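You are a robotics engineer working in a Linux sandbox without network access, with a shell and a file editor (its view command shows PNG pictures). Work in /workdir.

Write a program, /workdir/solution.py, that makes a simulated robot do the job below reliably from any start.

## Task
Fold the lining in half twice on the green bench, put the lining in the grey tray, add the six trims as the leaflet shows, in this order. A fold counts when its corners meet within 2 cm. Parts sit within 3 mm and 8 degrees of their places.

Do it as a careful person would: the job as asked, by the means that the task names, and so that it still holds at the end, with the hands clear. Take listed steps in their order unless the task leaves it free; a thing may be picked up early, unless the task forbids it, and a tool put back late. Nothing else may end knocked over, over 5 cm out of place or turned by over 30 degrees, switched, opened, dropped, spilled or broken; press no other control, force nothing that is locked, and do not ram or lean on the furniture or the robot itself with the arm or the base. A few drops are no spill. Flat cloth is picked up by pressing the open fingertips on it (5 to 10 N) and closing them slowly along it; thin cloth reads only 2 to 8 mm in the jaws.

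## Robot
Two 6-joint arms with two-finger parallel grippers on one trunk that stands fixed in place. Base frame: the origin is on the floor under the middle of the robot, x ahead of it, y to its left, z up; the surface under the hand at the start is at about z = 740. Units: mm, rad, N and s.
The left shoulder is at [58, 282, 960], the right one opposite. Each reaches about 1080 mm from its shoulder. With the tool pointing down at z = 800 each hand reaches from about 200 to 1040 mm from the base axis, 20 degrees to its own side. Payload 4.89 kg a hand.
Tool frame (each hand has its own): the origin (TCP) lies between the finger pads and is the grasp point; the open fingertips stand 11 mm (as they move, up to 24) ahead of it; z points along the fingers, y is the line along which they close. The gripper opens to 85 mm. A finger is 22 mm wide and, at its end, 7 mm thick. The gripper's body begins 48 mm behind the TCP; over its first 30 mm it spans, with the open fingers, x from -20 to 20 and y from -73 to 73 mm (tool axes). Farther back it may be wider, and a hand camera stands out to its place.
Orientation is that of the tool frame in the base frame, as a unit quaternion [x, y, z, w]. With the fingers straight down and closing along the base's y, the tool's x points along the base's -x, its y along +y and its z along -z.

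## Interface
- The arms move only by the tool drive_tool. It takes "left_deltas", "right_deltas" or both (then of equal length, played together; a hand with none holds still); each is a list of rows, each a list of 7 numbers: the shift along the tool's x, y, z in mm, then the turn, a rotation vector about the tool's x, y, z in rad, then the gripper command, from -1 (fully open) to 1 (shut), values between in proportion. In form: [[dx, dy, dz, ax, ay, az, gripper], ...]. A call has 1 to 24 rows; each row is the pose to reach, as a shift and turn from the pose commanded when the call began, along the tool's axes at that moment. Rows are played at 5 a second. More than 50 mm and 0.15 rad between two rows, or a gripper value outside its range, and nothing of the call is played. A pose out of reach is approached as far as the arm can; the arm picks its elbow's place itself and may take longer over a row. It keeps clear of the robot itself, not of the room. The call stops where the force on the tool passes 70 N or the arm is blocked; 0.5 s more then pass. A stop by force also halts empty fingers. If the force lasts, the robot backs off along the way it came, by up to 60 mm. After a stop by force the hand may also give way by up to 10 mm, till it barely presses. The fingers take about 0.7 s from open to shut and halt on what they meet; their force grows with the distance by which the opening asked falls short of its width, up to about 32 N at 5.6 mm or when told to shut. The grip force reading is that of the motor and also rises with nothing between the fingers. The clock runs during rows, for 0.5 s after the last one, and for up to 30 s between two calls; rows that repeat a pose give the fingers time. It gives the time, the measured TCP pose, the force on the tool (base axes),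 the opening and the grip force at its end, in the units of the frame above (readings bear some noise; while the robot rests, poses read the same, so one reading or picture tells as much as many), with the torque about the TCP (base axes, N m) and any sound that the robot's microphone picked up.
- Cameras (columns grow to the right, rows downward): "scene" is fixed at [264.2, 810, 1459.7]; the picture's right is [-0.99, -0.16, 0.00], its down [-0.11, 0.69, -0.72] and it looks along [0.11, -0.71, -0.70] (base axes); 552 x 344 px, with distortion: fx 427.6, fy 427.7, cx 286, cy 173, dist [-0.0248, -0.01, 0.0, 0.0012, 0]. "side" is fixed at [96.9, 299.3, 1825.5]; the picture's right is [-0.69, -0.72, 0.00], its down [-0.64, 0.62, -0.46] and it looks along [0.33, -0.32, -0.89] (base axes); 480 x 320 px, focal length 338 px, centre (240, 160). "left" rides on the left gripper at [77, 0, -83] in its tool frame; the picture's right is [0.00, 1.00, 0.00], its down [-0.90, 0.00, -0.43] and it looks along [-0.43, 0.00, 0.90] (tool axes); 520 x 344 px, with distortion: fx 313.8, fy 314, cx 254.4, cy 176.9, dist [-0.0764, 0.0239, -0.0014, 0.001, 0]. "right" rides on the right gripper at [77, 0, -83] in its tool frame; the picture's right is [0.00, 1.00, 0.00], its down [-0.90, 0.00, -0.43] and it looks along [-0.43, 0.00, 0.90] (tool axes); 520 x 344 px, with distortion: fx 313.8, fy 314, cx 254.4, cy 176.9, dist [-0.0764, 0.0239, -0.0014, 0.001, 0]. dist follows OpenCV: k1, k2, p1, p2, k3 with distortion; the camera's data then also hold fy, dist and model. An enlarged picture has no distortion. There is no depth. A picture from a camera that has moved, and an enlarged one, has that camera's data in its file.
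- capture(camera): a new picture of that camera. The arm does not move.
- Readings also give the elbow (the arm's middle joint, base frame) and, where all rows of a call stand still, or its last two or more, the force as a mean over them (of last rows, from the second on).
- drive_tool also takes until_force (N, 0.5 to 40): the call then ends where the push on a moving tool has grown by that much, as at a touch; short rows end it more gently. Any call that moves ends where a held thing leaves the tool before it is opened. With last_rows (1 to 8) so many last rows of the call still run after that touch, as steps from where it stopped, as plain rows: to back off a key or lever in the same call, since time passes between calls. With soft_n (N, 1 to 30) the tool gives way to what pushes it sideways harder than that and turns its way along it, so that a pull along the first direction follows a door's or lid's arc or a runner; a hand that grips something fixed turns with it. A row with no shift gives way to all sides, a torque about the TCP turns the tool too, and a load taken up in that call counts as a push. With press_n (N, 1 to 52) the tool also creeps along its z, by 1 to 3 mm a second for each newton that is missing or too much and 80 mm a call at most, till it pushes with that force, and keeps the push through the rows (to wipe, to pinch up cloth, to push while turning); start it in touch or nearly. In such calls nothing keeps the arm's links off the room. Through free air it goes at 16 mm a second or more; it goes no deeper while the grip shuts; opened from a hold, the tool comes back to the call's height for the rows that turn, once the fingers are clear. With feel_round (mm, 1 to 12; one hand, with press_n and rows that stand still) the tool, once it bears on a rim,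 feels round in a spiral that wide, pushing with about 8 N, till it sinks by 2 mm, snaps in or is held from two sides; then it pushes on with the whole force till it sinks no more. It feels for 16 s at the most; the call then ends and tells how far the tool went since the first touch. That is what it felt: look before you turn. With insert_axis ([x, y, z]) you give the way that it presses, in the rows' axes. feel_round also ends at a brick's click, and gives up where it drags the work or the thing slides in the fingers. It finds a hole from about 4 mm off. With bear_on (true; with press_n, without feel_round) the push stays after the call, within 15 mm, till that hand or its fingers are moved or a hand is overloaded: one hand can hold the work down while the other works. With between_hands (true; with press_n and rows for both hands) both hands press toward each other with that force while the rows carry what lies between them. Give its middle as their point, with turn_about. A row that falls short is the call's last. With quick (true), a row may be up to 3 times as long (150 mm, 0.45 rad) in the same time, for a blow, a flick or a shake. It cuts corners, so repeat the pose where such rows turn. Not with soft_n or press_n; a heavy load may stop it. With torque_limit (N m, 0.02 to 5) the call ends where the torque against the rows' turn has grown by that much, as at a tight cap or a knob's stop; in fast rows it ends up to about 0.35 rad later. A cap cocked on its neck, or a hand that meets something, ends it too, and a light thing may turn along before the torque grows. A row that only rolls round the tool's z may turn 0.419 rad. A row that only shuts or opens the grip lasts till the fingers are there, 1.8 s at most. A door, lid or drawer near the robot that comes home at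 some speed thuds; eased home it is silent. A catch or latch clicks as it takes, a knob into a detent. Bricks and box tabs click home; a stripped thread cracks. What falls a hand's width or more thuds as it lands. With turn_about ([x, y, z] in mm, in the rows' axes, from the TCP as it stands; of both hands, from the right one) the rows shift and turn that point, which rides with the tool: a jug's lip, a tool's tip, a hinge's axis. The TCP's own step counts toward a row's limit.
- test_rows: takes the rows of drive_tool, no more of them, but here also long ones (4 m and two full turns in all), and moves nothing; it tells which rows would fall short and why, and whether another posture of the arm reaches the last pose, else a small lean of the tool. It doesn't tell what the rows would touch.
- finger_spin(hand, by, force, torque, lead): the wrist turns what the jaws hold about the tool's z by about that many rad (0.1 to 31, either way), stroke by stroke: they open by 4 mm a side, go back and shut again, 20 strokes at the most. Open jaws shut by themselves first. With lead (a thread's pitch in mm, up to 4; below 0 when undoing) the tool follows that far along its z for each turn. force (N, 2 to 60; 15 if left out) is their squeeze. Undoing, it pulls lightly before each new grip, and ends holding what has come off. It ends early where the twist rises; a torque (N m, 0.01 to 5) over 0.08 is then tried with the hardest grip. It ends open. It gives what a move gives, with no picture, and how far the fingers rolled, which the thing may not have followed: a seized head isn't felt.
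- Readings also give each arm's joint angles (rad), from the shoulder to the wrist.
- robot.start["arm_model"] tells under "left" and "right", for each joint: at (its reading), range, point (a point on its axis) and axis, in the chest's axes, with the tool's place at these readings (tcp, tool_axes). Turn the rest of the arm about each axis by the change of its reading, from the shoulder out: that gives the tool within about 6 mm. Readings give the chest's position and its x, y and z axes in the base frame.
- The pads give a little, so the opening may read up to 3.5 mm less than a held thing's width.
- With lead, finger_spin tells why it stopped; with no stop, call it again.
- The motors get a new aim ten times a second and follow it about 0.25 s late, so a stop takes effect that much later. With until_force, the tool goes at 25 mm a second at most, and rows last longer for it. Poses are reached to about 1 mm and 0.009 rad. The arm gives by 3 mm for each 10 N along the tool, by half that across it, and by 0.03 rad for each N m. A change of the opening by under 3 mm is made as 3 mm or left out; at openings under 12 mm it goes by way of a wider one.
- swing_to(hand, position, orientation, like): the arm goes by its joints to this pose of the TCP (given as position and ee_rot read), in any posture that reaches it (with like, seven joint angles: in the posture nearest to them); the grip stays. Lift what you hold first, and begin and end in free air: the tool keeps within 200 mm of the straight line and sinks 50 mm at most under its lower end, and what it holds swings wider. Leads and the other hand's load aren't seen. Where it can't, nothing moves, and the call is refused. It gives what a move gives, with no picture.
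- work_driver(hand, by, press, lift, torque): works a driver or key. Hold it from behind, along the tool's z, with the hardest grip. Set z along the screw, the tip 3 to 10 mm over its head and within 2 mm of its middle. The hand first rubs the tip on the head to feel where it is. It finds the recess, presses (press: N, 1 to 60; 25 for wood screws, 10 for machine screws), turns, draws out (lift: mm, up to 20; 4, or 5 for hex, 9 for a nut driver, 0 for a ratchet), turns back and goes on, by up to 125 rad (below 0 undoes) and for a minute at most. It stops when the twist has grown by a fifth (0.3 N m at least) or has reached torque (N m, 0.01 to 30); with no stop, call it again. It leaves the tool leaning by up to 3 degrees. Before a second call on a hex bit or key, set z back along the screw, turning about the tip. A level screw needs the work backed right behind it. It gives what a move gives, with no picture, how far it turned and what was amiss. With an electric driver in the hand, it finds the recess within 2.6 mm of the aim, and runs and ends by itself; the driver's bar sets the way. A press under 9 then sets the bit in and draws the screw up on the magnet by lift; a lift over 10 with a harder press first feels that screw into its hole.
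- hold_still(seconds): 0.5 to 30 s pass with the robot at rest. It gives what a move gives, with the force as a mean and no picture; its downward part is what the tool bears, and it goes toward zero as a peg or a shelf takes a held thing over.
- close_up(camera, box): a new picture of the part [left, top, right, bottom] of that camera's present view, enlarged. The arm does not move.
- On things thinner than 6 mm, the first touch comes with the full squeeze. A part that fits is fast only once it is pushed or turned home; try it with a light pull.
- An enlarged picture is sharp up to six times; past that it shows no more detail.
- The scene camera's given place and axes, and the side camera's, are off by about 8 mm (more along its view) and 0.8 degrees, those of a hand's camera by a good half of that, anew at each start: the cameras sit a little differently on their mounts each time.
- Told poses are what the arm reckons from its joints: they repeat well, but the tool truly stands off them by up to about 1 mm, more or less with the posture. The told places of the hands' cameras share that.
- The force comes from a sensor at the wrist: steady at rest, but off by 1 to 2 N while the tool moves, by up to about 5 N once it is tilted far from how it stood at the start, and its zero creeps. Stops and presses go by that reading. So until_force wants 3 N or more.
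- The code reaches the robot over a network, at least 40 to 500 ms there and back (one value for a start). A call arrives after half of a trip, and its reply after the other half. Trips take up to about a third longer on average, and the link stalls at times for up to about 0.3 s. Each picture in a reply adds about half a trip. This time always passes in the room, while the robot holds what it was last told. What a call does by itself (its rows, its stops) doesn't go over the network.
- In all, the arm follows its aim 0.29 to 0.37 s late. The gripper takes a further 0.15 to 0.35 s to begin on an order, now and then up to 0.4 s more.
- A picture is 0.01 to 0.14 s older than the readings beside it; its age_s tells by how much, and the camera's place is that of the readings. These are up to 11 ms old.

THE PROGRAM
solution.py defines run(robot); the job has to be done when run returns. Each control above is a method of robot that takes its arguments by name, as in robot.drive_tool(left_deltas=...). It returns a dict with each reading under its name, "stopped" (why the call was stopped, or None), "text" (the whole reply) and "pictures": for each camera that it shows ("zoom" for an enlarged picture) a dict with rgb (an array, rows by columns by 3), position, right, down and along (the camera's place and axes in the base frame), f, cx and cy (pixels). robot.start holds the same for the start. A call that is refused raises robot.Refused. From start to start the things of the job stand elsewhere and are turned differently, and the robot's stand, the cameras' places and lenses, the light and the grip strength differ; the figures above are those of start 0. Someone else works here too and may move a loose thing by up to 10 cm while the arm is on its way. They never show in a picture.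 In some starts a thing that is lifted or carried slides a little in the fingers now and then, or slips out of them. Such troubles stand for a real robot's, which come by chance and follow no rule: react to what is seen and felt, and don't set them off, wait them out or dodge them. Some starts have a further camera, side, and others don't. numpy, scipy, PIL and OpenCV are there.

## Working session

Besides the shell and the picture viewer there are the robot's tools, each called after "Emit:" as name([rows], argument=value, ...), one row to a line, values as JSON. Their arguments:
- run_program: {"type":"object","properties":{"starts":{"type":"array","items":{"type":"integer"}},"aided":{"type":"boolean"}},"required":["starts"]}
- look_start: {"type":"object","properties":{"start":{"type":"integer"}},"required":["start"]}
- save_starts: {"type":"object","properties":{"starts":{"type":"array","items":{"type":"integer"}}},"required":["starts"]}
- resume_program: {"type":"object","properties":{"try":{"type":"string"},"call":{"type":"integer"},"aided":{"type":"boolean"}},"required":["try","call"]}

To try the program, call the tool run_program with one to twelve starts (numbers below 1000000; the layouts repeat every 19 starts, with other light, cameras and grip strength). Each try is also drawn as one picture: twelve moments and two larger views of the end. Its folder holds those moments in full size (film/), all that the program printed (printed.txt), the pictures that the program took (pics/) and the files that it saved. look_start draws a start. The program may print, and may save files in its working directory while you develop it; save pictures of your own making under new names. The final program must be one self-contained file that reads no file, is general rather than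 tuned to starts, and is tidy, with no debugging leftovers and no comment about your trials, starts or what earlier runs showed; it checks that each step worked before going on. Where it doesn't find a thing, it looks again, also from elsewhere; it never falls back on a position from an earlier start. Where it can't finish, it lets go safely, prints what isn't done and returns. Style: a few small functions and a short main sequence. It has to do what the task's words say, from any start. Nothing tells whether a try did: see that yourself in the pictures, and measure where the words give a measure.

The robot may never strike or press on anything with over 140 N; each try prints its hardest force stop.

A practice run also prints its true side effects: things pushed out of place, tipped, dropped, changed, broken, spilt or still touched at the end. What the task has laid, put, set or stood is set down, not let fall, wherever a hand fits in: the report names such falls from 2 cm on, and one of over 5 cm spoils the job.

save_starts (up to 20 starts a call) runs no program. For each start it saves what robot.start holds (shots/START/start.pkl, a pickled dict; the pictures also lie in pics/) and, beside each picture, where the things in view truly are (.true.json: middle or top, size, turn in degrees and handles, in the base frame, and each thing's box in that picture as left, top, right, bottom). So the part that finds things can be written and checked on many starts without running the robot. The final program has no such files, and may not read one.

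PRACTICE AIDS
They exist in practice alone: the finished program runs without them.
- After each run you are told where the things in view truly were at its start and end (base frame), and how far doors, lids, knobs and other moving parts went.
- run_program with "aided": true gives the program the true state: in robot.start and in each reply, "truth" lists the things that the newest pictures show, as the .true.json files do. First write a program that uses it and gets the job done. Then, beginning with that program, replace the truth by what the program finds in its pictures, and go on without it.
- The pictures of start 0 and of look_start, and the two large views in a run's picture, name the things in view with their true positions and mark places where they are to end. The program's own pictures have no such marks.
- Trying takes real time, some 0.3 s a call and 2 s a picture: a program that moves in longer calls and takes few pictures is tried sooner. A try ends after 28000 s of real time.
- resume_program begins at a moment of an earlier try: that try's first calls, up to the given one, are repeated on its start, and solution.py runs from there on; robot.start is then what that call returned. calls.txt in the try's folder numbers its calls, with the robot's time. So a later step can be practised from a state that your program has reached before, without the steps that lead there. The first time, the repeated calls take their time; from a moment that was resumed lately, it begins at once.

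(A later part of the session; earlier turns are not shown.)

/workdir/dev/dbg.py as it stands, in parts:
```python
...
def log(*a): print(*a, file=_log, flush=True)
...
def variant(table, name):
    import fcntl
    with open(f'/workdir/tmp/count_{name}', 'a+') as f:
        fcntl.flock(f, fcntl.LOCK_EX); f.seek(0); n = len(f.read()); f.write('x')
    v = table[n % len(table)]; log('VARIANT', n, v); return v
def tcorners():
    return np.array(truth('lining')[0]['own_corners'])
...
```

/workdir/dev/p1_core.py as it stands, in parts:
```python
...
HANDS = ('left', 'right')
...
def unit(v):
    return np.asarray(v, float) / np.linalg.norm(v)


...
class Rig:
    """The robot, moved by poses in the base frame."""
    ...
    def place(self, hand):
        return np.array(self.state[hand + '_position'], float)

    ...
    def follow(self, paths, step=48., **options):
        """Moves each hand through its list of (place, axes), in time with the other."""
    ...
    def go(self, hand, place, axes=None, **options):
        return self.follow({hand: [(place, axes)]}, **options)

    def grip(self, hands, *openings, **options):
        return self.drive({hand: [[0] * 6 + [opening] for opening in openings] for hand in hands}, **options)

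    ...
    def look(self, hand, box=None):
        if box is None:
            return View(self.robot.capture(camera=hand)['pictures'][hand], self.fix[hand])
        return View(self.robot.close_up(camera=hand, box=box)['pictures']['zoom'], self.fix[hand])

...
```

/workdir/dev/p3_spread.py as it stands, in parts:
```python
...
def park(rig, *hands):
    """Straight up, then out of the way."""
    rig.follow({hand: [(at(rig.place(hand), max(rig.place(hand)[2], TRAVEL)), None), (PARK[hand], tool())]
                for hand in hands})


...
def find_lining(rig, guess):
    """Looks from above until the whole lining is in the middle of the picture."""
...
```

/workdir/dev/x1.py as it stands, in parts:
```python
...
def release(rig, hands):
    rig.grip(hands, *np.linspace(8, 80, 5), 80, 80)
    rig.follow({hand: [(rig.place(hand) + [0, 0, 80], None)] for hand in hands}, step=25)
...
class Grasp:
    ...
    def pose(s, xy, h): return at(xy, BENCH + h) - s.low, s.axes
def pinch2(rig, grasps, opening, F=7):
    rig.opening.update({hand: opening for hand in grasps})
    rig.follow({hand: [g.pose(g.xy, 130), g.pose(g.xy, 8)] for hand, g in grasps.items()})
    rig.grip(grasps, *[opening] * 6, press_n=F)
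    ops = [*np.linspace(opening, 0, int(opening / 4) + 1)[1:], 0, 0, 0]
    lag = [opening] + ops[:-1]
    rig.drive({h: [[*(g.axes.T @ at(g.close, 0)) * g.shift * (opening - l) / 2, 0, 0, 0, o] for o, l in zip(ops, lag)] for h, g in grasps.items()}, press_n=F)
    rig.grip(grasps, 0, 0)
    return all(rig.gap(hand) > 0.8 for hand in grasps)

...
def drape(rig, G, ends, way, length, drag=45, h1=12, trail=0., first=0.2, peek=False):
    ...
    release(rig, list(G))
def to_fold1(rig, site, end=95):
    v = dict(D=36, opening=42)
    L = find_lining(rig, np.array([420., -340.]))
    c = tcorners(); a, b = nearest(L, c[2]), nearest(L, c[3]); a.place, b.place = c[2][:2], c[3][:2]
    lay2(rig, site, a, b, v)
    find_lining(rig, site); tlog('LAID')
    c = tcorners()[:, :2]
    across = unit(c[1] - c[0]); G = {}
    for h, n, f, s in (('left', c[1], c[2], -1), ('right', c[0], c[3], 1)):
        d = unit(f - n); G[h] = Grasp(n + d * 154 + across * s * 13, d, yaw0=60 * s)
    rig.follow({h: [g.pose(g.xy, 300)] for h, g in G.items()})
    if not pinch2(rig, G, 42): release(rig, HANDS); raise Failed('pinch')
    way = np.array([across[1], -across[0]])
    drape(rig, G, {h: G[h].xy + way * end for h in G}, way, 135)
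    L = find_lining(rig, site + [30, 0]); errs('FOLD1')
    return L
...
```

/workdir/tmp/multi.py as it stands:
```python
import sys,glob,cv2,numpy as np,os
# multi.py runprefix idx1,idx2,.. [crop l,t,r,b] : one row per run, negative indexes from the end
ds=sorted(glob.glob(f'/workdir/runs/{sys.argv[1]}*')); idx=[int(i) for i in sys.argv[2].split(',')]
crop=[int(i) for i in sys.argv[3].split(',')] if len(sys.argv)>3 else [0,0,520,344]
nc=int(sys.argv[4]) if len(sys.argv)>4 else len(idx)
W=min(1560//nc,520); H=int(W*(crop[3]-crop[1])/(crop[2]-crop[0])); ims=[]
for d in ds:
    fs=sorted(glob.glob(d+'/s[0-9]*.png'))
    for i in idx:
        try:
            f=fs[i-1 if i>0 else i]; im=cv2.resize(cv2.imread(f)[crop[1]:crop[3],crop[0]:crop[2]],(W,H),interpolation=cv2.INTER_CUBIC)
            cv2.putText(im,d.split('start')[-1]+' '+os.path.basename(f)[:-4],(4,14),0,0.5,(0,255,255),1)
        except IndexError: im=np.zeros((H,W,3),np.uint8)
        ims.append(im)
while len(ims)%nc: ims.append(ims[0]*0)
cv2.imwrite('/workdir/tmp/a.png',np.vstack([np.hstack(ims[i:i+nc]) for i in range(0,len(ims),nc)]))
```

```bash
cd /workdir; tmp/lg 016 'FOLD1|HANG|DOWN|FOLD2|TRAY|ERR|pinch2' 150 | sed -E 's/sides.*//' | head -130
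```

```text
== 016_start0
VARIANT 1 {'mid': 42, 'edge': 4, 'trail': 35, 'sp': 25, 'first': 0.5}
[24-28 s2 t72 r103] pinch -> True l[400.5 -25.9 765.4] g1.9/14.6 r[ 399.8 -310.2 765. ] g1.9/22.4
FOLD1 [[357, -325, 741], [356, -14, 742], [365, -5, 741], [362, -320, 741]] 
ERR all [311, 320, 12, 7, 306, 315]
[41-45 s3 t119 r177] pinch -> True l[ 496.8 -168.2 767.8] g2.4/31.6 r[ 372.4 -166.6 767.5] g1.9/32.2
HANG [[328, -282, 756], [332, -262, 758], [364, -240, 742], [392, -258, 741]] 
DOWN [[327, -153, 741], [326, -142, 741], [377, -181, 741], [394, -178, 752]] 
FOLD2 [[327, -152, 741], [326, -142, 741], [377, -181, 741], [394, -178, 752]] 
ERR all [10, 57, 64, 72, 77, 20]
[59-63 s6 t156 r257] pinch -> True l[ 450.4 379.6 1082.5] g79.9/0.0 r[408.1 -23.6 765.8] g2.4/2.9
DOWN [[285, 92, 747], [285, 91, 747], [339, 61, 766], [354, 67, 769]] 
TRAY [[285, 92, 747], [285, 91, 747], [339, 61, 766], [353, 67, 769]] 
ERR all [1, 65, 64, 75, 75, 15]
== 016_start114
VARIANT 5 {'mid': 62, 'edge': 4, 'trail': 35, 'sp': 44, 'first': 0.5}
[24-28 s2 t86 r114] pinch -> True l[402.3 -23.1 765.4] g1.9/39.1 r[ 401.8 -306.1 766.1] g1.9/39.4
FOLD1 [[358, -320, 741], [361, -10, 744], [369, -2, 742], [360, -317, 741]] 
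ERR all [310, 318, 11, 3, 307, 315]
[41-45 s3 t139 r209] pinch -> True l[ 498.8 -165.9 767.5] g3.3/13.7 r[ 373.3 -162.9 767.9] g3.0/39.4
HANG [[335, -273, 760], [328, -251, 761], [356, -232, 743], [340, -273, 756]] 
DOWN [[336, -134, 741], [330, -122, 741], [361, -155, 741], [337, -137, 741]] 
FOLD2 [[335, -134, 741], [330, -122, 741], [361, -155, 741], [337, -137, 741]] 
ERR all [13, 33, 45, 3, 16, 30]
[59-63 s6 t181 r303] pinch -> True l[ 450.1 380. 1080.6] g79.9/0.0 r[406.4 -20.3 766.8] g3.0/11.0
DOWN [[293, 107, 747], [299, 96, 747], [333, 76, 747], [302, 102, 748]] 
TRAY [[293, 107, 747], [299, 96, 747], [333, 76, 747], [302, 102, 748]] 
ERR all [12, 50, 39, 10, 6, 40]
== 016_start133
VARIANT 7 {'mid': 48, 'edge': 4, 'trail': 35, 'sp': 30, 'first': 0.2}
[24-28 s2 t79 r104] pinch -> True l[401.4 -27.5 765.5] g2.5/2.5 r[ 401.8 -307.8 765.8] g2.2/21.6
FOLD1 [[360, -320, 741], [354, -14, 742], [360, -8, 741], [389, -317, 749]] 
ERR all [306, 312, 8, 30, 305, 310]
[41-45 s3 t127 r173] pinch -> True l[ 502.9 -157.4 767.4] g2.5/21.4 r[ 378.1 -164.8 767.9] g2.2/21.9
HANG [[320, -280, 755], [359, -250, 751], [379, -240, 743], [396, -261, 741]] 
DOWN [[307, -150, 741], [345, -148, 743], [372, -168, 741], [406, -200, 747]] 
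FOLD2 [[308, -149, 741], [345, -147, 743], [371, -167, 741], [406, -199, 747]] 
ERR all [37, 65, 32, 110, 80, 47]
[59-63 s6 t171 r273] pinch -> True l[ 449.8 380. 1080.4] g80.3/0.1 r[396.1 -24.6 766.8] g2.9/5.8
DOWN [[264, 108, 747], [290, 110, 747], [313, 78, 747], [343, 67, 782]] 
TRAY [[263, 101, 747], [289, 109, 747], [313, 76, 747], [342, 67, 782]] 
ERR all [27, 55, 40, 92, 76, 46]
== 016_start19
VARIANT 4 {'mid': 62, 'edge': 4, 'trail': 0, 'sp': 25, 'first': 0.2}
[24-28 s2 t80 r110] pinch -> True l[399.8 -27.6 765.4] g2.1/36.7 r[ 399.5 -308.7 765.3] g2.1/37.3
FOLD1 [[356, -328, 741], [353, -19, 742], [362, -10, 741], [362, -325, 741]] 
ERR all [309, 318, 12, 6, 306, 315]
[41-45 s3 t127 r187] pinch -> True l[ 496.8 -171.3 767.6] g10.5/35.1 r[ 371.8 -169.9 768.5] g6.3/12.5
HANG [[325, -288, 761], [321, -254, 764], [332, -260, 748], [337, -290, 752]] 
DOWN [[319, -142, 743], [316, -128, 741], [325, -146, 741], [327, -148, 742]] 
FOLD2 [[319, -143, 743], [316, -128, 741], [325, -146, 741], [327, -149, 743]] 
ERR all [15, 7, 20, 10, 23, 4]
[59-63 s6 t164 r268] pinch -> True l[ 450.7 379.6 1078.9] g80.0/0.0 r[393.6 -19.9 766.3] g6.3/6.9
DOWN [[285, 99, 747], [287, 93, 747], [297, 77, 747], [301, 75, 750]] 
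TRAY [[285, 99, 747], [287, 93, 747], [297, 77, 747], [301, 75, 750]] 
ERR all [6, 25, 18, 29, 23, 5]
== 016_start38
VARIANT 3 {'mid': 42, 'edge': 12, 'trail': 35, 'sp': 36, 'first': 0.2}
[24-28 s2 t72 r101] pinch -> True l[400. -23.2 765.3] g1.9/21.5 r[ 400.7 -305.8 765.8] g1.9/22.1
FOLD1 [[358, -325, 742], [355, -14, 744], [362, -8, 743], [361, -321, 741]] 
ERR all [311, 317, 9, 5, 307, 313]
[41-45 s3 t114 r168] pinch -> True l[ 497.2 -168.5 767.3] g1.5/21.9 r[ 382.1 -167.4 767.7] g1.9/21.4
HANG [[313, -272, 759], [338, -263, 753], [432, -171, 749], [431, -327, 750]] 
DOWN [[302, -146, 741], [334, -155, 741], [408, -141, 741], [556, -209, 745]] 
FOLD2 [[301, -147, 741], [333, -156, 741], [407, -141, 741], [557, -207, 746]] 
ERR all [33, 106, 75, 262, 229, 163]
[59-63 s6 t153 r253] pinch -> True l[ 448.2 379.7 1080.4] g79.9/0.0 r[424. -41.4 766.1] g4.1/2.5
DOWN [[245, 120, 774], [290, 80, 749], [391, 35, 770], [496, 71, 787]] 
TRAY [[244, 120, 773], [290, 79, 749], [391, 35, 770], [495, 71, 787]] 
ERR all [66, 169, 112, 256, 208, 111]
== 016_start57
VARIANT 2 {'mid': 42, 'edge': 12, 'trail': 0, 'sp': 44, 'first': 0.5}
[24-28 s2 t76 r107] pinch -> True l[401.3 -23.8 765.2] g2.0/29.8 r[ 400.8 -307.3 765.3] g2.0/29.6
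FOLD1 [[357, -322, 741], [357, -11, 742], [366, -5, 741], [362, -318, 741]] 
ERR all [311, 317, 10, 6, 307, 313]
[41-45 s3 t122 r182] pinch -> True l[ 498.1 -166.2 767.1] g3.5/7.2 r[ 380.3 -164. 766.8] g2.3/30.2
HANG [[340, -291, 762], [324, -249, 766], [334, -268, 754], [333, -287, 753]] 
DOWN [[324, -154, 742], [320, -130, 741], [330, -148, 741], [327, -153, 741]] 
FOLD2 [[324, -154, 742], [320, -130, 741], [329, -148, 741], [327, -153, 741]] 
ERR all [24, 7, 20, 3, 24, 5]
[59-63 s6 t162 r269] pinch -> True l[ 450.5 380.5 1078.7] g80.3/0.1 r[407.2 -45. 766.3] g4.3/4.8
DOWN [[298, 116, 749], [292, 120, 747], [296, 120, 748], [297, 116, 748]] 
TRAY [[298, 114, 749], [292, 119, 747], [296, 119, 748], [297, 115, 748]] 
ERR all [8, 5, 4, 1, 6, 4]
== 016_start76
VARIANT 6 {'mid': 42, 'edge': -2, 'trail': 0, 'sp': 36, 'first': 0.2}
[24-28 s2 t74 r98] pinch -> True l[401.6 -26.3 765.3] g2.0/22.7 r[ 401.1 -306.8 765.6] g2.0/22.8
FOLD1 [[358, -324, 741], [356, -15, 742], [366, -7, 741], [364, -321, 741]] 
ERR all [309, 317, 12, 6, 306, 314]
[41-45 s3 t124 r171] pinch -> True l[ 498.8 -166.8 767.4] g2.0/22.5 r[ 367.3 -166.5 767. ] g2.0/22.6
HANG [[332, -280, 757], [335, -262, 757], [385, -230, 745], [415, -286, 745]] 
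DOWN [[328, -152, 741], [327, -140, 741], [389, -175, 757], [426, -206, 745]] 
FOLD2 [[324, -151, 741], [326, -139, 741], [388, -179, 757], [422, -211, 745]] 
ERR all [12, 71, 75, 114, 120, 48]
[59-63 s6 t165 r252] pinch -> True l[ 450.3 379.9 1080. ] g80.8/0.1 r[406.1 -40. 766. ] g2.0/23.1
DOWN [[261, 136, 747], [271, 106, 747], [336, 63, 769], [374, 52, 782]] 
TRAY [[261, 134, 747], [271, 105, 747], [336, 63, 769], [373, 52, 782]] 
ERR all [30, 105, 80, 143, 120, 40]
== 016_start95
VARIANT 0 {'mid': 42, 'edge': 4, 'trail': 0, 'sp': 36, 'first': 0.5}
[24-28 s2 t82 r112] pinch -> True l[400.1 -28.4 764.9] g1.9/36.6 r[ 399.1 -309.9 765.9] g1.9/37.7
FOLD1 [[358, -327, 741], [357, -16, 742], [365, -8, 741], [363, -322, 741]] 
ERR all [311, 319, 11, 7, 306, 314]
[41-45 s3 t137 r206] pinch -> True l[ 499.6 -168.4 767.1] g2.9/10.4 r[ 373.7 -169.2 767. ] g1.9/36.8
HANG [[331, -282, 755], [332, -262, 758], [384, -222, 743], [390, -261, 741]] 
DOWN [[329, -158, 741], [323, -139, 741], [388, -189, 741], [390, -193, 748]] 
FOLD2 [[325, -154, 741], [322, -137, 741], [382, -190, 741], [383, -195, 748]] 
ERR all [17, 67, 80, 71, 84, 8]
[59-63 s6 t181 r299] pinch -> True l[ 451.3 380.2 1077.8] g80.4/0.0 r[400.1 -35.6 769.9] g1.6/36.7
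DOWN [[261, 136, 758], [278, 104, 747], [337, 51, 764], [338, 51, 768]] 
TRAY [[261, 135, 759], [278, 104, 747], [337, 51, 764], [337, 51, 768]] 
ERR all [37, 113, 81, 113, 82, 4]
```

```bash
cd /workdir; grep -h -E "LAID" runs/016*/log.txt | cut -c1-150; python3 tmp/multi.py 016 3,4 0,0,520,344 4
```

```text
LAID [[247, -324, 741], [246, -18, 741], [552, -8, 741], [550, -320, 743]] sides [303, 306, 306, 312] open 0.97 top 754.0 {}
LAID [[249, -321, 741], [248, -15, 741], [555, -5, 741], [546, -318, 745]] sides [297, 306, 307, 313] open 0.96 top 758.0 {}
LAID [[248, -322, 741], [247, -19, 741], [553, -7, 741], [553, -320, 744]] sides [305, 303, 306, 313] open 0.97 top 753.0 {}
LAID [[247, -325, 741], [246, -20, 741], [550, -9, 741], [551, -321, 743]] sides [304, 305, 304, 312] open 0.97 top 753.0 {}
LAID [[247, -321, 741], [246, -16, 741], [550, -6, 741], [552, -318, 743]] sides [305, 305, 304, 312] open 0.97 top 752.0 {}
LAID [[247, -321, 741], [246, -15, 741], [552, -7, 741], [553, -318, 744]] sides [306, 306, 306, 311] open 0.97 top 753.0 {}
LAID [[247, -322, 741], [247, -17, 741], [551, -7, 741], [551, -319, 744]] sides [304, 305, 304, 312] open 0.96 top 753.0 {}
LAID [[247, -326, 741], [247, -20, 741], [553, -8, 741], [553, -320, 743]] sides [306, 306, 306, 312] open 0.98 top 753.0 {}
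```

View /workdir/tmp/a.png

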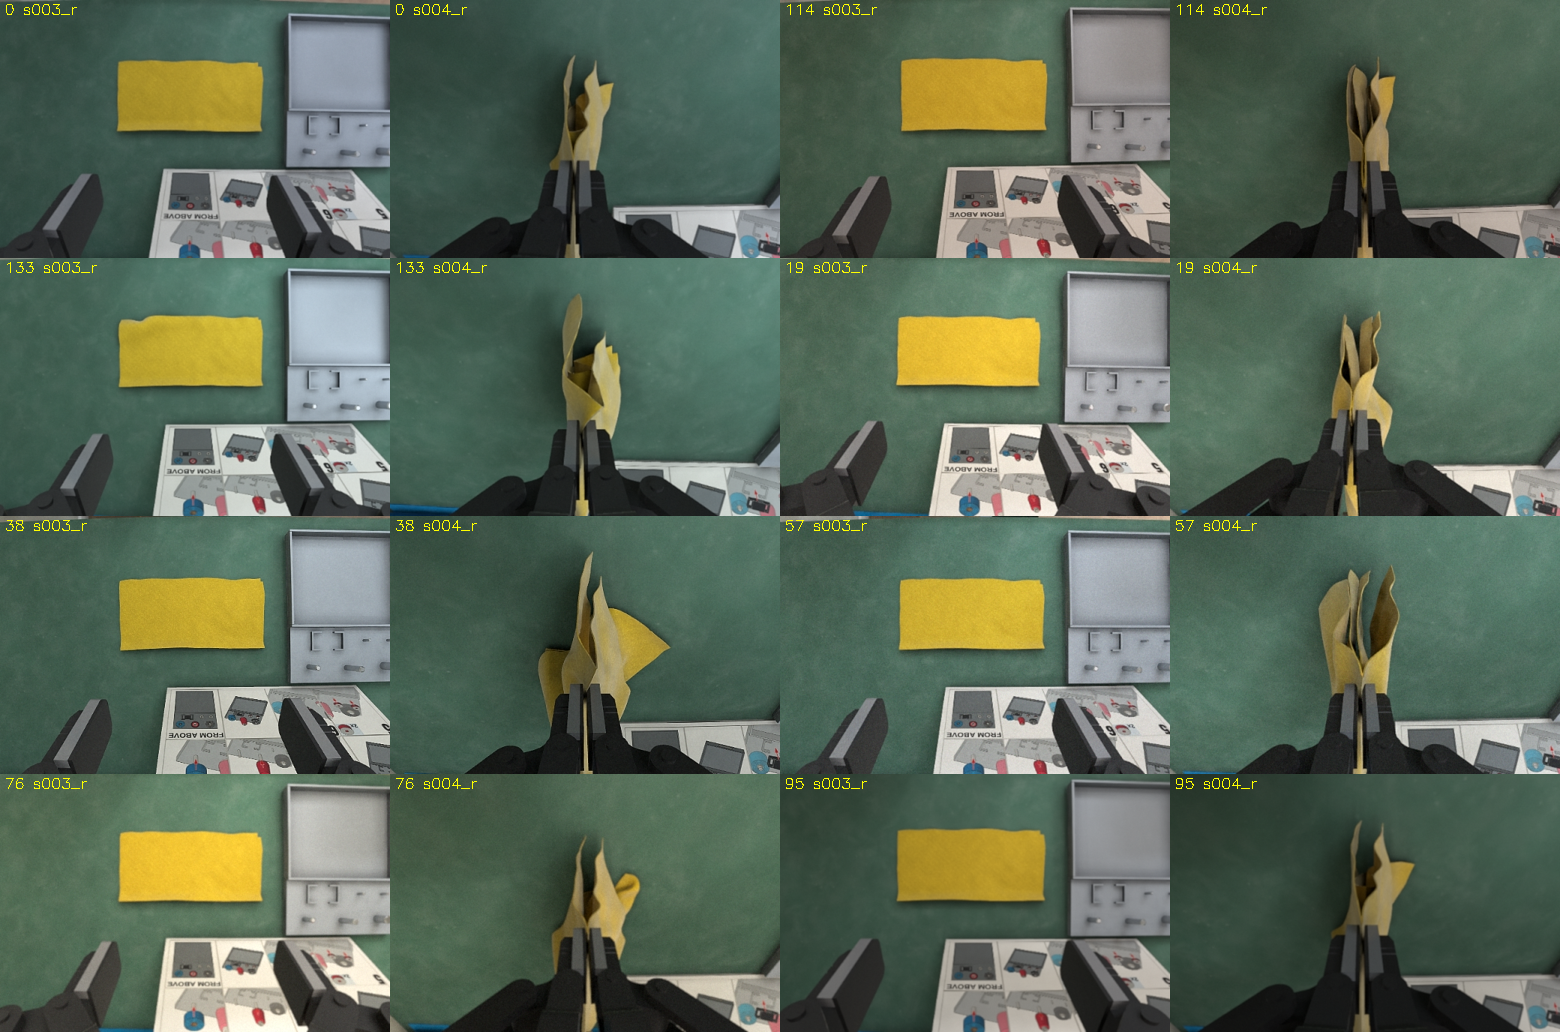

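```bash
cd /workdir; python3 - <<'E'
s=open('dev/x1.py').read()
s=s.replace("def pinch2(rig, grasps, opening, F=7):","def pinch2(rig, grasps, opening, F=7, rate=4):").replace("int(opening / 4) + 1)[1:], 0, 0, 0]","min(int(opening / rate), 21) + 1)[1:], 0, 0, 0]")
s=s.replace("def to_fold1(rig, site, end=95):","def to_fold1(rig, site, end=95, mid=154, skew=0):").replace("n + d * 154 + across * s * 13","n + d * (mid + s * skew) + across * s * 13")
open('dev/x1.py','w').write(s)
E
cat > dev/e12.py <<'E'

TABLE = [dict(e=e, mid=m, F=F, rate=r, sp=sp, f1=f1, skew=sk) for e, m, F, r, sp, f1, sk in
  [(15, 66, 7, 4, 44, 151, 0), (25, 66, 7, 4, 58, 151, 2), (15, 85, 7, 4, 72, 151, -2), (25, 85, 7, 4, 44, 148, 0), (25, 44, 7, 4, 58, 148, 2), (33, 66, 7, 4, 72, 148, -2),
   (25, 66, 4, 4, 44, 151, 4), (25, 66, 11, 4, 58, 151, -4), (25, 66, 7, 11, 72, 151, 0), (25, 44, 7, 11, 44, 148, 0), (25, 55, 7, 4, 58, 151, 0), (25, 75, 7, 4, 44, 151, 0)]]
def rel(tag):
    c = tcorners(); log('REL', tag, [[int(x) for x in p] for p in c - c.mean(0)], 'spread', int(max(np.linalg.norm(a - b) for a in c for b in c)))
def run(robot):
    v = variant(TABLE, 'e12')
    rig = Rig(robot); park(rig, *HANDS)
    site = np.array([415., -164.])
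    to_fold1(rig, site, mid=v['f1'], skew=v['skew'])
    c = tcorners()[:, :2]; l, r = (c[1] + c[2]) / 2, (c[0] + c[3]) / 2
    log('REL F1 bottom-top', c[2] - c[1], c[3] - c[0])
    across = unit(l - r); way = np.array([across[1], -across[0]]); m = (l + r) / 2 - across * 3
    G = {'right': Grasp(m + way * v['e'], across, -way * 15), 'left': Grasp(m + way * 147, across, way * 20)}
    rig.follow({h: [g.pose(g.xy, 300)] for h, g in G.items()})
    if not pinch2(rig, G, v['mid'], v['F'], v['rate']): release(rig, G); return
    rig.look('right', [130, 90, 390, 262])
    rig.follow({h: [g.pose(g.xy, 40)] for h, g in G.items()}, step=15)
    rig.look('right', [130, 90, 390, 262]); rel('UP')
    _t = tlog
    globals()['tlog'] = rel
    drape(rig, G, {h: g.xy + across * 150 - way * 30 for h, g in G.items()}, across, 155 - v['mid'] / 2, drag=130, first=.5, peek=True)
    L = find_lining(rig, site + [0, 80]); rel('FOLD2')
    spine = L.outline[np.abs((L.outline - L.centre) @ way) < 15]; spine = spine[(spine - L.centre) @ across > 0].mean(0)
    opening = v['sp'] + 8
    g = Grasp(spine - across * (v['sp'] - opening / 2), -across, shift=1)
    if not pinch2(rig, {'right': g}, opening, 7): release(rig, ['right']); return
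    p = rig.place('right')[:2]; d = v['sp'] / 2 - 22
    rig.follow({'right': [g.pose(p + [-5, 15], 30), g.pose([365, 25], 55), g.pose([360, 120], 55), g.pose([360, 190], 40), g.pose([360, 235 - d], 20)]}, step=12)
    rig.look('right'); rel('DRAGGED')
    rig.grip(['right'], 10, 25, 40, 55, 70, 70, 70); rig.go('right', rig.place('right') + [0, 0, 100], step=20)
    L = find_lining(rig, np.array([360., 170.])); rel('TRAY')
E
dev/mk x1 e12
```

```text
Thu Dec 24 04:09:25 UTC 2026
```

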